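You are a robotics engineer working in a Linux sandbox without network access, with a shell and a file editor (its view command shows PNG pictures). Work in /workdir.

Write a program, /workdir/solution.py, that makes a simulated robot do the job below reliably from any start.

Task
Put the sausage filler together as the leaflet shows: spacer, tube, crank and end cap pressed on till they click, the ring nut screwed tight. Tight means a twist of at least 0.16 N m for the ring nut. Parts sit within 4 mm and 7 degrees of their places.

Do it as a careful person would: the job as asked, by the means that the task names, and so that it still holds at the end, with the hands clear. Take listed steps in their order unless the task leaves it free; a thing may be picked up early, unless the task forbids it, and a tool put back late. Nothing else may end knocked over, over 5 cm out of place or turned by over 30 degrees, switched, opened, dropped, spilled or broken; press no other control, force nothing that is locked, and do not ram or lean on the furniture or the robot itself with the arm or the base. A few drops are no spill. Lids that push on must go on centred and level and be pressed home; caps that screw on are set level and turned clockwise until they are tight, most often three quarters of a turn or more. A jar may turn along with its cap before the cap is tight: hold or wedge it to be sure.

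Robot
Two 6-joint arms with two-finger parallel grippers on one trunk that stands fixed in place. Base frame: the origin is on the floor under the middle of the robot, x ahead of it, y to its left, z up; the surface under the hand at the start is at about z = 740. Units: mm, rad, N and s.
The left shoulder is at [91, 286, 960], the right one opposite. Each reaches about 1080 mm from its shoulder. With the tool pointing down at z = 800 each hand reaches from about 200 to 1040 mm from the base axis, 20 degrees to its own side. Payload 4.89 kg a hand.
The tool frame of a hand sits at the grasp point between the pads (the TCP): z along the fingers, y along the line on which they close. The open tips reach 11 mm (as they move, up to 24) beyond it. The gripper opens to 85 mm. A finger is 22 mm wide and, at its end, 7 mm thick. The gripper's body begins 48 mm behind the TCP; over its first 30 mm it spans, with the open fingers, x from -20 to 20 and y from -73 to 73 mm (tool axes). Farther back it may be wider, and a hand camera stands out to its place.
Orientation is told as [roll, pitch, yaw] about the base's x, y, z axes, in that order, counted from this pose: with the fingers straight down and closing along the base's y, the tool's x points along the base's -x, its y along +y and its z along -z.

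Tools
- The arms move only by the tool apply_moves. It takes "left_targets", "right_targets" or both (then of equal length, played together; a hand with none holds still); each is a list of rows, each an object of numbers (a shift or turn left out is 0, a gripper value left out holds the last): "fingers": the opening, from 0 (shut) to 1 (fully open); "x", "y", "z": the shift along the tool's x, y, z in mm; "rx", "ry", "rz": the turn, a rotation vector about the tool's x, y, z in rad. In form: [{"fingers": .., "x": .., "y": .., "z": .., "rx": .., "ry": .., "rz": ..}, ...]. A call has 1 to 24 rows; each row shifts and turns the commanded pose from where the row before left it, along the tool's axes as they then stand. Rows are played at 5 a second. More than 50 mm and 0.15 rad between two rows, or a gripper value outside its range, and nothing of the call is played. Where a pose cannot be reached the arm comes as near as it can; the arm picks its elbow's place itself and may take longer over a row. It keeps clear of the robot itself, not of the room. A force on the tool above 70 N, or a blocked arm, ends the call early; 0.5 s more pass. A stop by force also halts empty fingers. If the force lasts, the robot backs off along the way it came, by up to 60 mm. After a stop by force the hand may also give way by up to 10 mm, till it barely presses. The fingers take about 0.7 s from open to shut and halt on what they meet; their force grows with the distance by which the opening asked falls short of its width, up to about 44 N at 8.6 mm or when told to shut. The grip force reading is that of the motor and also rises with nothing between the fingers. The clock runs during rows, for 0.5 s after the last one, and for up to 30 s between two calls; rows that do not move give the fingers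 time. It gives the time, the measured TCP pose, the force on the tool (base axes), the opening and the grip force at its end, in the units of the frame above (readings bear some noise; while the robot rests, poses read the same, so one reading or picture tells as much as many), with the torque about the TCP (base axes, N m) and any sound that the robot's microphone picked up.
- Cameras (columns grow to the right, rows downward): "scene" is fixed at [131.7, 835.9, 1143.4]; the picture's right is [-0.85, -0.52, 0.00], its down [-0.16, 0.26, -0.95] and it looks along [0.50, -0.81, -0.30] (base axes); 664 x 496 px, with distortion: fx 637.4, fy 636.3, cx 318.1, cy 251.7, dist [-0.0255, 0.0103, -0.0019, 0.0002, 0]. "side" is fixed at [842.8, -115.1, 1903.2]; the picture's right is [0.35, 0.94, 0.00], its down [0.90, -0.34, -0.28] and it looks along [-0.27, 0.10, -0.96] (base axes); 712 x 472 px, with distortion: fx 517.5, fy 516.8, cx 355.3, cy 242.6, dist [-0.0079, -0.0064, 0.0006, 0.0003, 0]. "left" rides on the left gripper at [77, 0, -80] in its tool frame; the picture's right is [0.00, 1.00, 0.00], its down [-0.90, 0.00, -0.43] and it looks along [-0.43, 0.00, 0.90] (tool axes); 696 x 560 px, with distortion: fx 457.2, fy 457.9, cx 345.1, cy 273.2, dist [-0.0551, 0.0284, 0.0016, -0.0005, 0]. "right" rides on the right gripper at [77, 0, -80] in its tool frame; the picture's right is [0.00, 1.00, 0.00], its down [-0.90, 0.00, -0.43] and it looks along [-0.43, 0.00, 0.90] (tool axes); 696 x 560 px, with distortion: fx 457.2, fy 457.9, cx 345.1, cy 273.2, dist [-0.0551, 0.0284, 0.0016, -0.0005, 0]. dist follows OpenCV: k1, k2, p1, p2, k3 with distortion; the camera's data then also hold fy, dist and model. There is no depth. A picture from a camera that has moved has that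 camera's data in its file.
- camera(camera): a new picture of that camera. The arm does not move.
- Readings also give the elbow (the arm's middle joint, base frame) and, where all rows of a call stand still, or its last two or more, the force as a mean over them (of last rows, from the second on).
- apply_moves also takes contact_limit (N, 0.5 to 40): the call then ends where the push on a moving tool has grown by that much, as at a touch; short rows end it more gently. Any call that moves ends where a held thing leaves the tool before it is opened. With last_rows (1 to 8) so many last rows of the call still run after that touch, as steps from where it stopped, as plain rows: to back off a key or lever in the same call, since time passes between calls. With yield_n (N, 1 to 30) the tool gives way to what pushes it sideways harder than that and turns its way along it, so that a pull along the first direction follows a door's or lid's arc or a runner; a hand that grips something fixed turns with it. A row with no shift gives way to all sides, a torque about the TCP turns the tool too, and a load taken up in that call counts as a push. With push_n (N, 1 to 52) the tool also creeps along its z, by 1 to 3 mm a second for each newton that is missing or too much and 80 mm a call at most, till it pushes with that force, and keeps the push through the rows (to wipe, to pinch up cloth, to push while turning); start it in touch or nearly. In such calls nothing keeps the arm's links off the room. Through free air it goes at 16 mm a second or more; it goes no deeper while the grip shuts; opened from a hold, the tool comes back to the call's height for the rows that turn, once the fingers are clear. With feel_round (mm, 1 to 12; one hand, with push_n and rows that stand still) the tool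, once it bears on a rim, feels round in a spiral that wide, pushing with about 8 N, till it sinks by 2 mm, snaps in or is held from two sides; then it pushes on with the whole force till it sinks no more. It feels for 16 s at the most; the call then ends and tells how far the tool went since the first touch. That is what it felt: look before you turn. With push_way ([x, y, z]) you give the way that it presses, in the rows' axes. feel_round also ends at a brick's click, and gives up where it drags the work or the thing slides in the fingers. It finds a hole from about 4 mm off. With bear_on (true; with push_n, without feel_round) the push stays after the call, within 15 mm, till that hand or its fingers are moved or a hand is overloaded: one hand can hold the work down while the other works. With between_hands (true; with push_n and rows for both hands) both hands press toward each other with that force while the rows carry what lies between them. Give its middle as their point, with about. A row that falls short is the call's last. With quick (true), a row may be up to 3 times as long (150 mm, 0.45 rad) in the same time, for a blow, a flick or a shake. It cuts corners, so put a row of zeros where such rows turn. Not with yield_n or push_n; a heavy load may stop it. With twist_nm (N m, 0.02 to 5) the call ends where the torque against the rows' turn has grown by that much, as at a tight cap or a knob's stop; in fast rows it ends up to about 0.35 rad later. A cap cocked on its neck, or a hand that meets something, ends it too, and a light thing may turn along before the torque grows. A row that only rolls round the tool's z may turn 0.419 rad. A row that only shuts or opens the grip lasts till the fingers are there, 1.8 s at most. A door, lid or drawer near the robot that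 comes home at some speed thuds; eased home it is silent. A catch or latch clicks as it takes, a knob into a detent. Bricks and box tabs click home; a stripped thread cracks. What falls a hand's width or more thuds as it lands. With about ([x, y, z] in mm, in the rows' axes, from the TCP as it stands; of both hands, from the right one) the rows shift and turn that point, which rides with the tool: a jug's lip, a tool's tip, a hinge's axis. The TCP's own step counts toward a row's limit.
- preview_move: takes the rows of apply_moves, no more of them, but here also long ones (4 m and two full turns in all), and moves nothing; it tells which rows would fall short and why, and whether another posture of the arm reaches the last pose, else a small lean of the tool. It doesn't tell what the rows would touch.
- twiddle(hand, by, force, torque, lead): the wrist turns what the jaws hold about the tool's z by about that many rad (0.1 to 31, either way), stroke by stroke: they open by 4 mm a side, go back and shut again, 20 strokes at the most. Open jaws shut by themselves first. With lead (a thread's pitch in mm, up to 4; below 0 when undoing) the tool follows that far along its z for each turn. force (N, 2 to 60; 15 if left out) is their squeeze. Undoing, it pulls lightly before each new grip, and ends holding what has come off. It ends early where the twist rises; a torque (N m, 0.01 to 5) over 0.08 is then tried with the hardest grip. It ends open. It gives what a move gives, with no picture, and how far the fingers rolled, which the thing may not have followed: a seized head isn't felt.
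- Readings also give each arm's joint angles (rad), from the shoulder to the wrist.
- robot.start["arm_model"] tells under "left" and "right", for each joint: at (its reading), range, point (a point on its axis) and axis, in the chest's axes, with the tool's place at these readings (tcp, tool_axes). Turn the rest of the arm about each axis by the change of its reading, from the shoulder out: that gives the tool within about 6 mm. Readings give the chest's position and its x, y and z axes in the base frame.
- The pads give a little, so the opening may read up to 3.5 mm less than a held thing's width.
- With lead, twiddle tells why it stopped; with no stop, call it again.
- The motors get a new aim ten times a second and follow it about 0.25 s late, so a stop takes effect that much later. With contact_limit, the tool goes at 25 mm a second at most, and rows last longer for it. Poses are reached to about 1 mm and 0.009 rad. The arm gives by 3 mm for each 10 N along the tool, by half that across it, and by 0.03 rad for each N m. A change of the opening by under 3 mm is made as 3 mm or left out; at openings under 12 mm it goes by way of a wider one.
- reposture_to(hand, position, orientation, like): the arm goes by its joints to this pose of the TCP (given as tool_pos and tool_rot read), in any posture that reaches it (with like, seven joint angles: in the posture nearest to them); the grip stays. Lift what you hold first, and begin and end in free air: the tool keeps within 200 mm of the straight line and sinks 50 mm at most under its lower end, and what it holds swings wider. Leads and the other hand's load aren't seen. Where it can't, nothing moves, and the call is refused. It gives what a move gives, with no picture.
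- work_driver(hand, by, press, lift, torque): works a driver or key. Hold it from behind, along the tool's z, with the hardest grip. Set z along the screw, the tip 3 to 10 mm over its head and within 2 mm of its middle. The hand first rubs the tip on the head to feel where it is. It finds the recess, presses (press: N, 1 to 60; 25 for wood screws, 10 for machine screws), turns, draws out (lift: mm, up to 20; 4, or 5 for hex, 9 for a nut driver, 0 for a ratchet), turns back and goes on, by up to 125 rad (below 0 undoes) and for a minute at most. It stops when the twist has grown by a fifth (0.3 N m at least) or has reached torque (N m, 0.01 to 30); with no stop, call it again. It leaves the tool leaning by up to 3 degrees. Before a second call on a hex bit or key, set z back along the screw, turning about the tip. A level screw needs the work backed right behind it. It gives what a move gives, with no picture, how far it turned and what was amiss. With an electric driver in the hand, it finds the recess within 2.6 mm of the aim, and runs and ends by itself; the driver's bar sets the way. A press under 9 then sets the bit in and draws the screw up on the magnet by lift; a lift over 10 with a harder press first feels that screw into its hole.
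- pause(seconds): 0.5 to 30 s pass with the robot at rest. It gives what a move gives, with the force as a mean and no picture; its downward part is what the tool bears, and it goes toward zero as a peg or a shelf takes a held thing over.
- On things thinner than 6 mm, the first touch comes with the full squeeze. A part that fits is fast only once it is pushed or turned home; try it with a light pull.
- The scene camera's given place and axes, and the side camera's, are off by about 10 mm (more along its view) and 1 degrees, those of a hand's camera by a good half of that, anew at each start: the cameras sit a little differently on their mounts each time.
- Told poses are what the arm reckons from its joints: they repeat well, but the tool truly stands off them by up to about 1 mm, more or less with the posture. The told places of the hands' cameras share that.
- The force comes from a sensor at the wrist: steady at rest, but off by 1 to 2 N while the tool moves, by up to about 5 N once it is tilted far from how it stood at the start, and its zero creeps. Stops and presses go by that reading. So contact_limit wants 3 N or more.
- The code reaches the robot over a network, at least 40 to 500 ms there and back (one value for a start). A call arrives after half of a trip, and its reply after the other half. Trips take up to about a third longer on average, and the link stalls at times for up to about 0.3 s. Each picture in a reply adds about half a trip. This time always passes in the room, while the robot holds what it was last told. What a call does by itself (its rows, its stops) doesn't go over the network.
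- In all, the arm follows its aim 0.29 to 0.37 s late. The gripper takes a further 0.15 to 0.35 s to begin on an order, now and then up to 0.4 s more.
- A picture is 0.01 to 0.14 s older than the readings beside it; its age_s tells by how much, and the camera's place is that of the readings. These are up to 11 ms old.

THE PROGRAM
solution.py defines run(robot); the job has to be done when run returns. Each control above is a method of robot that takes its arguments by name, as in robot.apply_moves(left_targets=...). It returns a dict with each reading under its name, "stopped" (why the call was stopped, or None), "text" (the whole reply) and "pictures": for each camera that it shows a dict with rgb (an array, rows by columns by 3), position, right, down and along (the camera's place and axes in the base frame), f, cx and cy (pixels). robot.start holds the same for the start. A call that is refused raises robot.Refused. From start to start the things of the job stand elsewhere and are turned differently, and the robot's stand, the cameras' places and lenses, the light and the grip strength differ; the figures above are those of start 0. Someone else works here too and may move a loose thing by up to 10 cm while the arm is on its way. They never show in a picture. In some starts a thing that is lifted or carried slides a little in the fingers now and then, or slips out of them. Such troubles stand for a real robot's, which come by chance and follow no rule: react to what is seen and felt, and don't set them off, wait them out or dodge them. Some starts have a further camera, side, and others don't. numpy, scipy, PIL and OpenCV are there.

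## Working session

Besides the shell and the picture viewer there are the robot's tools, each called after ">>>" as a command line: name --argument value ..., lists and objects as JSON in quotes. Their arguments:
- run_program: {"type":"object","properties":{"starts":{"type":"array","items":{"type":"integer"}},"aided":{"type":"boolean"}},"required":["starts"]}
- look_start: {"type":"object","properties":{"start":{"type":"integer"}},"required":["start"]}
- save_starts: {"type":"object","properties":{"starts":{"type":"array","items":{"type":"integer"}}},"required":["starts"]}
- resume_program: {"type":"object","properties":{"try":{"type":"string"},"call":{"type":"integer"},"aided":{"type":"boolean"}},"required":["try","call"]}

Start 0 reads:
t: 0.0
left_tool_pos: [469.2, 377.7, 1058.5]
left_tool_rot: [0.0, 0.0, 0.0]
left_wrist_force: [0.0, 0.0, 0.0]
left_torque: [0.0, 0.0, 0.0]
left_gripper_width: 85.1
left_finger_force: 0.0
left_joint angles: [-0.229, -0.227, 0.0, 1.986, 1.759, 1.571, -0.229]
left_elbow: [-31.8, 391.0, 1373.9]
right_tool_pos: [536.8, -161.4, 1103.4]
right_tool_rot: [0.0, 0.0, 0.0]
right_wrist_force: [0.0, 0.0, 0.0]
right_torque: [0.0, 0.0, 0.0]
right_gripper_width: 85.1
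right_finger_force: 0.1
right_joint angles: [0.248, 0.084, 0.0, 1.585, 1.669, 1.571, 0.248]
right_elbow: [93.0, -405.1, 1384.0]
chest position: [-0.0, 0.0, 960.0]
chest axes: [[1.0, 0.0, 0.0], [0.0, 1.0, 0.0], [0.0, 0.0, 1.0]]
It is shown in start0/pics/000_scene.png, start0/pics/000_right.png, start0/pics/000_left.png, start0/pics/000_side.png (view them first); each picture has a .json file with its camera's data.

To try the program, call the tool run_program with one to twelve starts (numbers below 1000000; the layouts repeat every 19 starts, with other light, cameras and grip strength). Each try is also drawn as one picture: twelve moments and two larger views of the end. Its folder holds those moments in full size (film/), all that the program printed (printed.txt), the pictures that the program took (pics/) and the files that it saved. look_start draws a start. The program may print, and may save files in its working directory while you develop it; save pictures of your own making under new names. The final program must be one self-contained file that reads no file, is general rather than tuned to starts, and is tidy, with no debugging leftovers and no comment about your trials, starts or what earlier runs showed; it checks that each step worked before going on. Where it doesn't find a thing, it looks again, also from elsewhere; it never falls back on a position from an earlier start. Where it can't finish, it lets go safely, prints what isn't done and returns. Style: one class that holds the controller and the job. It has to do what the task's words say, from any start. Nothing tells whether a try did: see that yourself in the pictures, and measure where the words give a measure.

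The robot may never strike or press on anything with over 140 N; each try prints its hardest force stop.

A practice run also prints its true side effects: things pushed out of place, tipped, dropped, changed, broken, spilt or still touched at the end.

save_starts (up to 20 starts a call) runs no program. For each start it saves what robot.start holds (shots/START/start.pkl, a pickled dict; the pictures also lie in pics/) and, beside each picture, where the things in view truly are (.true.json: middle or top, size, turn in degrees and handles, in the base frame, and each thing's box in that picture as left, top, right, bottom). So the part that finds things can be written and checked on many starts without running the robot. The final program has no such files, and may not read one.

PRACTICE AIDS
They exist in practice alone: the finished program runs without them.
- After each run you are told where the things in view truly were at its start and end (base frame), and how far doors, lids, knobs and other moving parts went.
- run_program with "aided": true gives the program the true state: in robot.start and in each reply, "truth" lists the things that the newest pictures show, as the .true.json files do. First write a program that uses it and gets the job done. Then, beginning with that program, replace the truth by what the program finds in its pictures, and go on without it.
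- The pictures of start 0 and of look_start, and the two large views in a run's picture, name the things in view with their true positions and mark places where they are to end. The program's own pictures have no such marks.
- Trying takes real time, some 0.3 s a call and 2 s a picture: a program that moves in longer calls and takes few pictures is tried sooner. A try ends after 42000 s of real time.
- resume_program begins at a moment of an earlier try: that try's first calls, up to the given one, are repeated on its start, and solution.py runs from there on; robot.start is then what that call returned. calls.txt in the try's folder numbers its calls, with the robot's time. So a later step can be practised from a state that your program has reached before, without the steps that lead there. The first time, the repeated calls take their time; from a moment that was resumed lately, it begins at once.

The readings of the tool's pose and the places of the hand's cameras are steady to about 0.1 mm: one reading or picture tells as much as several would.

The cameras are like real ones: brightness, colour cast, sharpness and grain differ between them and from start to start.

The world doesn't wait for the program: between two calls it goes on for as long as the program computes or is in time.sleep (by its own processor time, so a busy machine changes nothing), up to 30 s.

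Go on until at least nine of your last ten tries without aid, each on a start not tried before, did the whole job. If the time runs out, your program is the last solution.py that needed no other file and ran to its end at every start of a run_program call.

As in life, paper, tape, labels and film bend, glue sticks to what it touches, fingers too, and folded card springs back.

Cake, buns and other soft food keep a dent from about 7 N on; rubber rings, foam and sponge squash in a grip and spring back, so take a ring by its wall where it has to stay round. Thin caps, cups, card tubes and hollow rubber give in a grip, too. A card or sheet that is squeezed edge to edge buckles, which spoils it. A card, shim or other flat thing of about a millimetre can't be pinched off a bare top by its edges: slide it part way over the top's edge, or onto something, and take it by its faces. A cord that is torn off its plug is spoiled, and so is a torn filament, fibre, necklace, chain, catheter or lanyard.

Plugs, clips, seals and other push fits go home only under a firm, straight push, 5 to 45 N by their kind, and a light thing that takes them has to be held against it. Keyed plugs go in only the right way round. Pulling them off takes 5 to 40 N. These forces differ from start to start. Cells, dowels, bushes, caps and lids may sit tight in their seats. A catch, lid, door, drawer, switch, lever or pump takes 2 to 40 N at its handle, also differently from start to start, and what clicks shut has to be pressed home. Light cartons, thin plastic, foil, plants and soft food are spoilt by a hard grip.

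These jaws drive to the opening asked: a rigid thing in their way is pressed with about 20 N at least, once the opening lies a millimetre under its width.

```bash
cd /workdir; ls -laR . | head -50; cat start0/pics/*.json; nproc; free -g; python3 -c "import cv2, numpy, scipy; print(cv2.__version__, numpy.__version__, scipy.__version__)"
```

```text
.:
total 16
drwxr-xr-x  4 agent agent 4096 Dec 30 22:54 .
drwxr-xr-x 22 root  root  4096 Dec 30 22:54 ..
drwxr-xr-x  2 agent agent 4096 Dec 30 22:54 pics
drwxr-xr-x  3 agent agent 4096 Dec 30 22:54 start0

./pics:
total 8
drwxr-xr-x 2 agent agent 4096 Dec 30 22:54 .
drwxr-xr-x 4 agent agent 4096 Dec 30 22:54 ..

./start0:
total 12
drwxr-xr-x 3 agent agent 4096 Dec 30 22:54 .
drwxr-xr-x 4 agent agent 4096 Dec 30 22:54 ..
drwxr-xr-x 2 agent agent 4096 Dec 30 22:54 pics

./start0/pics:
total 1964
drwxr-xr-x 2 agent agent   4096 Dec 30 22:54 .
drwxr-xr-x 3 agent agent   4096 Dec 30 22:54 ..
-rw-r--r-- 1 agent agent    273 Jan  1  1970 000_left.json
-rw-r--r-- 1 agent agent 425228 Jan  1  1970 000_left.png
-rw-r--r-- 1 agent agent    273 Jan  1  1970 000_right.json
-rw-r--r-- 1 agent agent 507153 Jan  1  1970 000_right.png
-rw-r--r-- 1 agent agent    273 Jan  1  1970 000_scene.json
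-rw-r--r-- 1 agent agent 500459 Jan  1  1970 000_scene.png
-rw-r--r-- 1 agent agent    275 Jan  1  1970 000_side.json
-rw-r--r-- 1 agent agent 545323 Jan  1  1970 000_side.png
{"position": [392.7, 377.2, 1137.9], "right": [-0.0009, 1.0, -0.0008], "down": [0.9029, 0.0012, 0.4297], "along": [0.4297, -0.0003, -0.9029], "f": 457.2, "cx": 345.1, "cy": 273.2, "fy": 457.9, "dist": [-0.0551, 0.0284, 0.0016, -0.0005, 0], "model": "radial", "age_s": 0.04}{"position": [459.1, -161.6, 1182.6], "right": [-0.0008, 1.0, 0.0003], "down": [0.9029, 0.0006, 0.4299], "along": [0.4299, 0.0006, -0.9029], "f": 457.2, "cx": 345.1, "cy": 273.2, "fy": 457.9, "dist": [-0.0551, 0.0284, 0.0016, -0.0005, 0], "model": "radial", "age_s": 0.021}{"position": [131.7, 835.9, 1143.4], "right": [-0.8516, -0.5242, 0.0], "down": [-0.1574, 0.2557, -0.9539], "along": [0.5, -0.8123, -0.3002], "f": 637.4, "cx": 318.1, "cy": 251.7, "fy": 636.3, "dist": [-0.0255, 0.0103, -0.0019, 0.0002, 0], "model": "radial", "age_s": 0.034}{"position": [842.8, -115.1, 1903.2], "right": [0.3507, 0.9365, 0.0], "down": [0.8977, -0.3362, -0.2848], "along": [-0.2667, 0.0999, -0.9586], "f": 517.5, "cx": 355.3, "cy": 242.6, "fy": 516.8, "dist": [-0.0079, -0.0064, 0.0006, 0.0003, 0], "model": "radial", "age_s": 0.045}2
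               total        used        free      shared  buff/cache   available
Mem:               3           0           3           0           0           3
Swap:              0           0           0
4.12.0 2.3.5 1.16.1
```

View /workdir/start0/pics/000_scene.png

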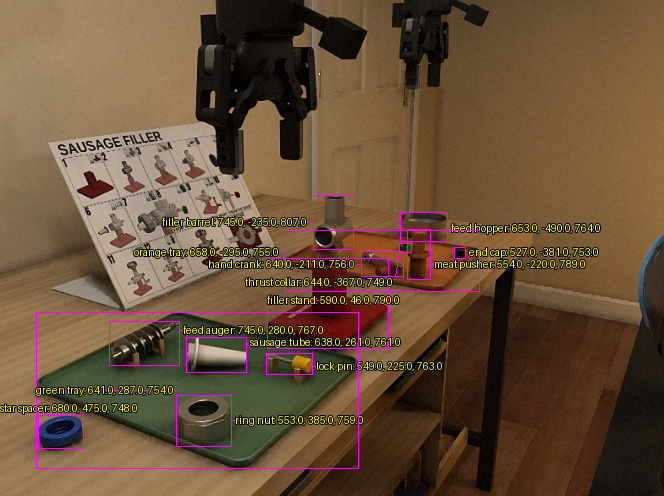

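View /workdir/start0/pics/000_right.png

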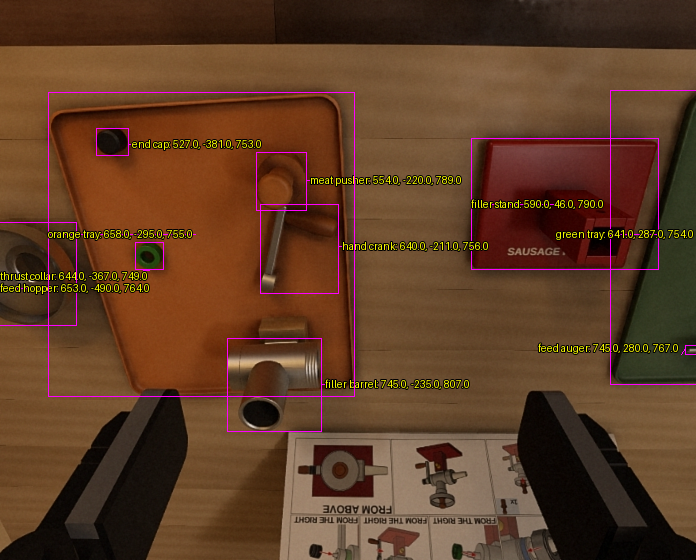

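View /workdir/start0/pics/000_left.png

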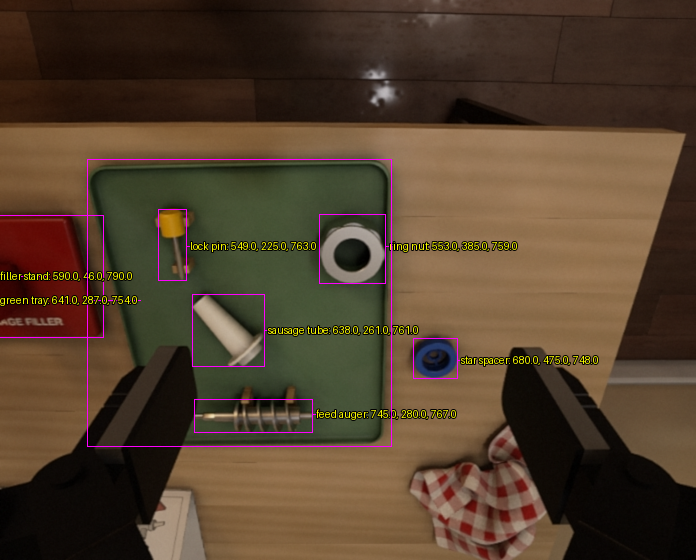

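View /workdir/start0/pics/000_side.png

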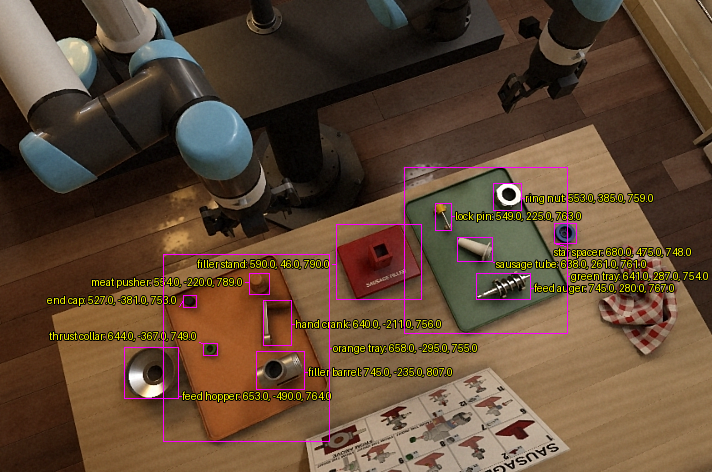

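>>> save_starts --starts '[0,1,2,3,4,5,6,7,8,9,10,11,12,13,14,15,16,17,18]'

```text
shots/0: start.pkl, pics/000_scene.true.json, pics/000_right.true.json, pics/000_left.true.json, pics/000_side.true.json
shots/1: start.pkl, pics/000_scene.true.json, pics/000_right.true.json, pics/000_left.true.json, pics/000_side.true.json
shots/2: start.pkl, pics/000_scene.true.json, pics/000_right.true.json, pics/000_left.true.json, pics/000_side.true.json
shots/3: start.pkl, pics/000_scene.true.json, pics/000_right.true.json, pics/000_left.true.json, pics/000_side.true.json
shots/4: start.pkl, pics/000_scene.true.json, pics/000_right.true.json, pics/000_left.true.json, pics/000_side.true.json
shots/5: start.pkl, pics/000_scene.true.json, pics/000_right.true.json, pics/000_left.true.json, pics/000_side.true.json
shots/6: start.pkl, pics/000_scene.true.json, pics/000_right.true.json, pics/000_left.true.json, pics/000_side.true.json
shots/7: start.pkl, pics/000_scene.true.json, pics/000_right.true.json, pics/000_left.true.json, pics/000_side.true.json
shots/8: start.pkl, pics/000_scene.true.json, pics/000_right.true.json, pics/000_left.true.json, pics/000_side.true.json
shots/9: start.pkl, pics/000_scene.true.json, pics/000_right.true.json, pics/000_left.true.json, pics/000_side.true.json
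shots/10: start.pkl, pics/000_scene.true.json, pics/000_right.true.json, pics/000_left.true.json, pics/000_side.true.json
shots/11: start.pkl, pics/000_scene.true.json, pics/000_right.true.json, pics/000_left.true.json, pics/000_side.true.json
shots/12: start.pkl, pics/000_scene.true.json, pics/000_right.true.json, pics/000_left.true.json, pics/000_side.true.json
shots/13: start.pkl, pics/000_scene.true.json, pics/000_right.true.json, pics/000_left.true.json, pics/000_side.true.json
shots/14: start.pkl, pics/000_scene.true.json, pics/000_right.true.json, pics/000_left.true.json, pics/000_side.true.json
shots/15: start.pkl, pics/000_scene.true.json, pics/000_right.true.json, pics/000_left.true.json, pics/000_side.true.json
shots/16: start.pkl, pics/000_scene.true.json, pics/000_right.true.json, pics/000_left.true.json, pics/000_side.true.json
shots/17: start.pkl, pics/000_scene.true.json, pics/000_right.true.json, pics/000_left.true.json, pics/000_side.true.json
shots/18: start.pkl, pics/000_scene.true.json, pics/000_right.true.json, pics/000_left.true.json, pics/000_side.true.json
```

```bash
cd /workdir; ls shots/0 shots/0/pics; cat shots/0/pics/000_side.true.json; python3 -c "
import pickle
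d=pickle.load(open('shots/0/start.pkl','rb'))
for k,v in d.items():
    if k=='pictures':
        for c,p in v.items(): print(c,{a:(b if a!='rgb' else b.shape) for a,b in p.items()})
    else: print(k,repr(v))
"; which gcc g++ cc; python3 -m pip list 2>/dev/null
```

```text
shots/0:
pics
start.pkl

shots/0/pics:
000_left.json
000_left.png
000_left.true.json
000_right.json
000_right.png
000_right.true.json
000_scene.json
000_scene.png
000_scene.true.json
000_side.json
000_side.png
000_side.true.json
{"time_s": 0.0, "things": [{"name": "filler stand", "centre": [590.0, 46.0, 790.0], "size": [160.0, 130.0, 100.0], "yaw": 91.0, "tilt": 0, "foot_top_z": [740.0, 840.0], "box": [336, 224, 421, 299]}, {"name": "filler barrel", "centre": [745.0, -235.0, 807.0], "size": [126.0, 46.0, 88.0], "yaw": -86.0, "tilt": 90, "foot_top_z": [744.0, 871.0], "box": [256, 351, 304, 389]}, {"name": "lock pin", "centre": [549.0, 225.0, 763.0], "size": [20.0, 20.0, 66.0], "yaw": -89.0, "tilt": 90, "foot_top_z": [753.0, 773.0], "box": [435, 203, 451, 230]}, {"name": "feed auger", "centre": [745.0, 280.0, 767.0], "size": [34.0, 34.0, 128.0], "yaw": 1.0, "tilt": 90, "foot_top_z": [749.0, 785.0], "box": [476, 273, 530, 299]}, {"name": "thrust collar", "centre": [644.0, -367.0, 749.0], "size": [26.0, 26.0, 11.0], "yaw": -90.0, "tilt": 0, "foot_top_z": [744.0, 755.0], "box": [203, 343, 217, 355]}, {"name": "feed hopper", "centre": [653.0, -490.0, 764.0], "size": [104.0, 101.0, 48.0], "yaw": -87.0, "tilt": 0, "foot_top_z": [740.0, 788.0], "box": [124, 347, 178, 398]}, {"name": "meat pusher", "centre": [554.0, -220.0, 789.0], "size": [42.0, 42.0, 91.0], "yaw": -106.0, "tilt": 0, "foot_top_z": [744.0, 835.0], "box": [249, 273, 269, 294]}, {"name": "star spacer", "centre": [680.0, 475.0, 748.0], "size": [45.0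, 45.0, 16.0], "yaw": -104.0, "tilt": 0, "foot_top_z": [740.0, 756.0], "box": [554, 223, 576, 243]}, {"name": "sausage tube", "centre": [638.0, 261.0, 761.0], "size": [45.0, 45.0, 76.0], "yaw": -138.0, "tilt": 101, "foot_top_z": [731.0, 790.0], "box": [457, 237, 492, 261]}, {"name": "ring nut", "centre": [553.0, 385.0, 759.0], "size": [59.0, 59.0, 30.0], "yaw": 109.0, "tilt": 0, "foot_top_z": [744.0, 774.0], "box": [493, 183, 521, 210]}, {"name": "hand crank", "centre": [640.0, -211.0, 756.0], "size": [96.0, 24.0, 60.0], "yaw": 166.0, "tilt": 86, "foot_top_z": [739.0, 772.0], "box": [263, 300, 291, 345]}, {"name": "end cap", "centre": [527.0, -381.0, 753.0], "size": [22.0, 22.0, 18.0], "yaw": 144.0, "tilt": 0, "foot_top_z": [744.0, 762.0], "box": [183, 295, 196, 307]}, {"name": "green tray", "centre": [641.0, 287.0, 754.0], "size": [270.0, 330.0, 27.0], "yaw": -89.0, "tilt": 0, "foot_top_z": [740.0, 767.0], "box": [404, 167, 567, 333]}, {"name": "orange tray", "centre": [658.0, -295.0, 755.0], "size": [270.0, 330.0, 30.0], "yaw": -87.0, "tilt": 0, "foot_top_z": [740.0, 770.0], "box": [163, 254, 329, 441]}]}stopped None
text 't: 0.0\nleft_tool_pos: [469.2, 377.7, 1058.5]\nleft_tool_rot: [0.0, 0.0, 0.0]\nleft_wrist_force: [0.0, 0.0, 0.0]\nleft_torque: [0.0, 0.0, 0.0]\nleft_gripper_width: 85.1\nleft_finger_force: 0.0\nleft_joint angles: [-0.229, -0.227, 0.0, 1.986, 1.759, 1.571, -0.229]\nleft_elbow: [-31.8, 391.0, 1373.9]\nright_tool_pos: [536.8, -161.4, 1103.4]\nright_tool_rot: [0.0, 0.0, 0.0]\nright_wrist_force: [0.0, 0.0, 0.0]\nright_torque: [0.0, 0.0, 0.0]\nright_gripper_width: 85.1\nright_finger_force: 0.1\nright_joint angles: [0.248, 0.084, 0.0, 1.585, 1.669, 1.571, 0.248]\nright_elbow: [93.0, -405.1, 1384.0]\nchest position: [-0.0, 0.0, 960.0]\nchest axes: [[1.0, 0.0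, 0.0], [0.0, 1.0, 0.0], [0.0, 0.0, 1.0]]'
t 0.0
left_tool_pos [469.2, 377.7, 1058.5]
left_tool_rot [0.0, 0.0, 0.0]
left_wrist_force [0.0, 0.0, 0.0]
left_torque [0.0, 0.0, 0.0]
left_gripper_width 85.1
left_finger_force 0.0
left_joint angles [-0.229, -0.227, 0.0, 1.986, 1.759, 1.571, -0.229]
left_elbow [-31.8, 391.0, 1373.9]
right_tool_pos [536.8, -161.4, 1103.4]
right_tool_rot [0.0, 0.0, 0.0]
right_wrist_force [0.0, 0.0, 0.0]
right_torque [0.0, 0.0, 0.0]
right_gripper_width 85.1
right_finger_force 0.1
right_joint angles [0.248, 0.084, 0.0, 1.585, 1.669, 1.571, 0.248]
right_elbow [93.0, -405.1, 1384.0]
chest position [-0.0, 0.0, 960.0]
chest axes [[1.0, 0.0, 0.0], [0.0, 1.0, 0.0], [0.0, 0.0, 1.0]]
scene {'position': array([ 131.7,  835.9, 1143.4]), 'right': array([-0.8516, -0.5242,  0.    ]), 'down': array([-0.1574,  0.2557, -0.9539]), 'along': array([ 0.5   , -0.8123, -0.3002]), 'f': 637.4, 'cx': 318.1, 'cy': 251.7, 'fy': 636.3, 'dist': array([-0.0255,  0.0103, -0.0019,  0.0002,  0.    ]), 'model': 'radial', 'age_s': 0.034, 'rgb': (496, 664, 3)}
right {'position': array([ 459.1, -161.6, 1182.6]), 'right': array([-8.e-04,  1.e+00,  3.e-04]), 'down': array([9.029e-01, 6.000e-04, 4.299e-01]), 'along': array([ 4.299e-01,  6.000e-04, -9.029e-01]), 'f': 457.2, 'cx': 345.1, 'cy': 273.2, 'fy': 457.9, 'dist': array([-0.0551,  0.0284,  0.0016, -0.0005,  0.    ]), 'model': 'radial', 'age_s': 0.021, 'rgb': (560, 696, 3)}
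left {'position': array([ 392.7,  377.2, 1137.9]), 'right': array([-9.e-04,  1.e+00, -8.e-04]), 'down': array([0.9029, 0.0012, 0.4297]), 'along': array([ 4.297e-01, -3.000e-04, -9.029e-01]), 'f': 457.2, 'cx': 345.1, 'cy': 273.2, 'fy': 457.9, 'dist': array([-0.0551,  0.0284,  0.0016, -0.0005,  0.    ]), 'model': 'radial', 'age_s': 0.04, 'rgb': (560, 696, 3)}
side {'position': array([ 842.8, -115.1, 1903.2]), 'right': array([0.3507, 0.9365, 0.    ]), 'down': array([ 0.8977, -0.3362, -0.2848]), 'along': array([-0.2667,  0.0999, -0.9586]), 'f': 517.5, 'cx': 355.3, 'cy': 242.6, 'fy': 516.8, 'dist': array([-0.0079, -0.0064,  0.0006,  0.0003,  0.    ]), 'model': 'radial', 'age_s': 0.045, 'rgb': (472, 712, 3)}
arm_model {'left': {'at': [-0.22881, -0.22759, 0.0, 1.98671, 1.75877, 1.5701, -0.22881], 'range': [[-2.96706, 2.96706], [-1.65806, 1.95477], [0.0, 0.0], [0.03491, 2.86234], [-1.15192, 4.76475], [-2.96706, 2.96706], [-3.05433, 3.05433]], 'point': [[60.0, 420.0, 0.0], [91.3, 285.6, 0.0], [91.3, 285.6, 0.0], [-31.8, 391.4, 414.0], [343.3, 478.8, 340.7], [372.1, 355.1, 340.7], [469.4, 377.7, 240.6]], 'axis': [[0.0, 0.0, -1.0], [-0.2268, 0.974, 0.0], [0.0, 0.0, 0.0], [-0.2268, 0.974, 0.0], [0.2268, -0.974, 0.0], [0.974, 0.2268, -0.0003], [0.0001, 0.0008, 1.0]], 'slides': [False, False, False, False, False, False, False], 'tcp': [469.4, 377.6, 98.6], 'tool_axes': [[-1.0, 0.0001, 0.0001], [0.0001, 1.0, -0.0008], [-0.0001, -0.0008, -1.0]]}, 'right': {'at': [0.24714, 0.0836, 0.0, 1.58458, 1.66819, 1.5708, 0.24749], 'range': [[-2.96706, 2.96706], [-1.65806, 1.95477], [0.0, 0.0], [0.03491, 2.86234], [-1.15192, 4.76475], [-2.96706, 2.96706], [-3.05433, 3.05433]], 'point': [[60.0, -420.0, 0.0], [26.2, -286.2, 0.0], [26.2, -286.2, 0.0], [92.7, -404.5, 423.5], [471.0, -309.1, 385.4], [439.9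, -186.0, 385.4], [536.9, -161.5, 285.4]], 'axis': [[0.0, 0.0, 1.0], [-0.2446, 0.9696, 0.0], [0.0, 0.0, 0.0], [-0.2446, 0.9696, 0.0], [0.2446, -0.9696, 0.0], [-0.9696, -0.2446, 0.0], [0.0, 0.0001, -1.0]], 'slides': [False, False, False, False, False, False, False], 'tcp': [536.9, -161.5, 143.4], 'tool_axes': [[-1.0, 0.0004, 0.0], [0.0004, 1.0, 0.0001], [0.0, 0.0001, -1.0]]}}which: no gcc in (/usr/local/sbin:/usr/local/bin:/usr/sbin:/usr/bin:/sbin:/bin)
which: no g++ in (/usr/local/sbin:/usr/local/bin:/usr/sbin:/usr/bin:/sbin:/bin)
which: no cc in (/usr/local/sbin:/usr/local/bin:/usr/sbin:/usr/bin:/sbin:/bin)
```

```bash
cd /workdir; mkdir -p tmp; python3 -c "
import pickle, cv2, numpy as np
for cam in ['scene','side','left','right']:
    ims=[]
    for s in range(19):
        d=pickle.load(open(f'shots/{s}/start.pkl','rb'))
        p=d['pictures'].get(cam)
        if p is None: im=np.zeros((300,400,3),np.uint8)
        else:
            im=cv2.resize(p['rgb'][:,:,::-1],(400,300),interpolation=cv2.INTER_AREA)
        cv2.putText(im,str(s),(5,20),0,0.7,(0,255,255),2)
        ims.append(im)
    ims.append(ims[0]*0)
    cv2.imwrite(f'tmp/all_{cam}.png',np.vstack([np.hstack(ims[i:i+5]) for i in range(0,20,5)]))
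import json,glob
for s in range(19):
    d=pickle.load(open(f'shots/{s}/start.pkl','rb'))
    print(s,d['left_tool_pos'],d['left_tool_rot'],d['right_tool_pos'],d['right_tool_rot'],d['chest position'],[(c,p['rgb'].shape,p['f']) for c,p in d['pictures'].items()], d['pictures']['scene']['position'])
"

```

```text
0 [469.2, 377.7, 1058.5] [0.0, 0.0, 0.0] [536.8, -161.4, 1103.4] [0.0, 0.0, 0.0] [-0.0, 0.0, 960.0] [('scene', (496, 664, 3), 637.4), ('right', (560, 696, 3), 457.2), ('left', (560, 696, 3), 457.2), ('side', (472, 712, 3), 517.5)] [ 131.7  835.9 1143.4]
1 [471.8, 442.4, 1046.0] [0.0, 0.0, 0.002] [555.9, -71.2, 1097.0] [0.002, 0.0, 0.0] [0.1, 0.0, 959.9] [('scene', (496, 664, 3), 629.6), ('right', (560, 696, 3), 457.2), ('left', (560, 696, 3), 457.2), ('side', (472, 712, 3), 579.8)] [ -66.6 -630.4 1193.9]
2 [661.3, 408.4, 1105.2] [0.0, 0.0, 0.0] [550.7, -103.3, 1067.4] [0.002, 0.0, 0.0] [0.1, 0.0, 959.9] [('scene', (496, 664, 3), 673.4), ('right', (560, 696, 3), 457.2), ('left', (560, 696, 3), 457.2), ('side', (472, 712, 3), 506.5)] [ -85.1 1027.6 1362.7]
3 [578.7, 397.3, 1047.7] [0.0, 0.0, 0.0] [581.9, -159.0, 1022.9] [0.0, 0.002, 0.0] [-0.0, -0.4, 959.9] [('scene', (496, 664, 3), 557.1), ('right', (560, 696, 3), 457.2), ('left', (560, 696, 3), 457.2), ('side', (472, 712, 3), 586.4)] [ 175.4 -746.4 1144.1]
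4 [669.2, 423.9, 1061.1] [0.0, -0.002, 0.0] [656.5, -235.0, 1038.0] [0.0, 0.0, 0.0] [-0.0, 0.1, 959.9] [('scene', (496, 664, 3), 572.3), ('right', (560, 696, 3), 457.2), ('left', (560, 696, 3), 457.2), ('side', (472, 712, 3), 465.7)] [ 402.  -934.5 1089.7]
5 [538.3, 155.6, 1108.1] [0.0, 0.0, 0.0] [525.5, -192.1, 1119.2] [0.0, 0.0, -0.001] [0.1, -0.1, 960.0] [('scene', (496, 664, 3), 603.1), ('right', (560, 696, 3), 457.2), ('left', (560, 696, 3), 457.2), ('side', (472, 712, 3), 434.8)] [ 259.6  746.8 1232.3]
6 [620.3, 195.6, 1054.5] [0.0, 0.0, 0.0] [562.7, -232.3, 1024.9] [0.0, 0.0, -0.002] [0.1, -0.0, 960.0] [('scene', (496, 664, 3), 623.5), ('right', (560, 696, 3), 457.2), ('left', (560, 696, 3), 457.2), ('side', (472, 712, 3), 484.1)] [ 275.3  734.6 1261.9]
7 [675.4, 356.9, 1080.7] [0.0, 0.0, 0.0] [593.9, -129.1, 1056.7] [0.0, -0.001, 0.0] [-0.0, 0.0, 960.1] [('scene', (496, 664, 3), 650.8), ('right', (560, 696, 3), 457.2), ('left', (560, 696, 3), 457.2), ('side', (472, 712, 3), 540.2)] [ 424.   879.1 1234.1]
8 [598.5, 177.8, 1073.7] [-0.002, 0.0, -0.002] [519.9, -209.4, 1106.1] [0.0, 0.0, 0.0] [0.1, -0.3, 959.8] [('scene', (496, 664, 3), 631.0), ('right', (560, 696, 3), 457.2), ('left', (560, 696, 3), 457.2), ('side', (472, 712, 3), 505.2)] [ 443.4  778.3 1150.5]
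9 [466.0, 311.8, 1127.1] [-0.002, -0.002, 0.0] [527.7, -189.3, 1122.7] [0.0, 0.0, 0.0] [0.0, 0.0, 960.0] [('scene', (496, 664, 3), 615.6), ('right', (560, 696, 3), 457.2), ('left', (560, 696, 3), 457.2), ('side', (472, 712, 3), 516.5)] [ 267.1 -853.7 1251.3]
10 [605.6, 345.8, 1050.1] [0.0, 0.0, 0.002] [552.3, -96.4, 1100.6] [0.0, -0.003, 0.002] [0.0, 0.2, 960.0] [('scene', (496, 664, 3), 542.0), ('right', (560, 696, 3), 457.2), ('left', (560, 696, 3), 457.2), ('side', (472, 712, 3), 416.1)] [ 182.6 -786.6 1096.3]
11 [545.1, 374.5, 1095.4] [-0.002, -0.002, -0.002] [556.0, -72.2, 1068.8] [0.0, 0.0, 0.0] [-0.2, 0.0, 959.9] [('scene', (496, 664, 3), 639.7), ('right', (560, 696, 3), 457.2), ('left', (560, 696, 3), 457.2), ('side', (472, 712, 3), 490.9)] [ 159.  -700.  1235.7]
12 [515.0, 221.0, 1101.1] [0.0, 0.0, 0.0] [517.6, -214.9, 1060.2] [0.0, 0.0, 0.0] [0.1, -0.1, 959.9] [('scene', (496, 664, 3), 673.4), ('right', (560, 696, 3), 457.2), ('left', (560, 696, 3), 457.2), ('side', (472, 712, 3), 477.2)] [-173.8  999.3 1310.1]
13 [568.0, 269.4, 1083.6] [0.0, 0.001, 0.002] [567.7, -171.6, 1100.1] [0.0, 0.0, 0.0] [-0.0, 0.1, 960.1] [('scene', (496, 664, 3), 673.4), ('right', (560, 696, 3), 457.2), ('left', (560, 696, 3), 457.2), ('side', (472, 712, 3), 552.5)] [  53.1 1062.8 1377.2]
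14 [628.9, 375.4, 1085.9] [0.0, 0.0, 0.0] [510.7, -231.2, 1076.9] [0.0, 0.0, 0.0] [0.1, -0.2, 960.1] [('scene', (496, 664, 3), 673.4), ('right', (560, 696, 3), 457.2), ('left', (560, 696, 3), 457.2), ('side', (472, 712, 3), 576.4)] [-300.4 -920.7 1262.5]
15 [497.9, 257.4, 1058.0] [0.0, -0.002, 0.0] [534.9, -168.7, 1126.1] [0.0, 0.0, 0.0] [0.1, 0.0, 960.0] [('scene', (496, 664, 3), 673.4), ('right', (560, 696, 3), 457.2), ('left', (560, 696, 3), 457.2), ('side', (472, 712, 3), 415.8)] [  368.5 -1173.9  1379.6]
16 [575.3, 325.3, 1052.9] [0.0, 0.0, 0.0] [535.9, -162.2, 1059.3] [-0.002, 0.002, 0.002] [0.1, 0.0, 960.0] [('scene', (496, 664, 3), 663.7), ('right', (560, 696, 3), 457.2), ('left', (560, 696, 3), 457.2), ('side', (472, 712, 3), 430.9)] [ -45.4  632.  1161.9]
17 [617.4, 368.2, 1045.3] [0.0, -0.002, 0.0] [634.0, -218.2, 1045.3] [0.0, -0.002, 0.0] [0.0, 0.1, 960.0] [('scene', (496, 664, 3), 532.6), ('right', (560, 696, 3), 457.2), ('left', (560, 696, 3), 457.2), ('side', (472, 712, 3), 464.6)] [ 807.6  839.6 1338. ]
18 [636.0, 300.5, 1059.7] [0.0, -0.002, 0.002] [614.7, -260.9, 1060.3] [0.0, 0.0, 0.0] [0.2, 0.0, 960.0] [('scene', (496, 664, 3), 621.1), ('right', (560, 696, 3), 457.2), ('left', (560, 696, 3), 457.2), ('side', (472, 712, 3), 634.6)] [ 138.2  635.7 1105.1]
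```

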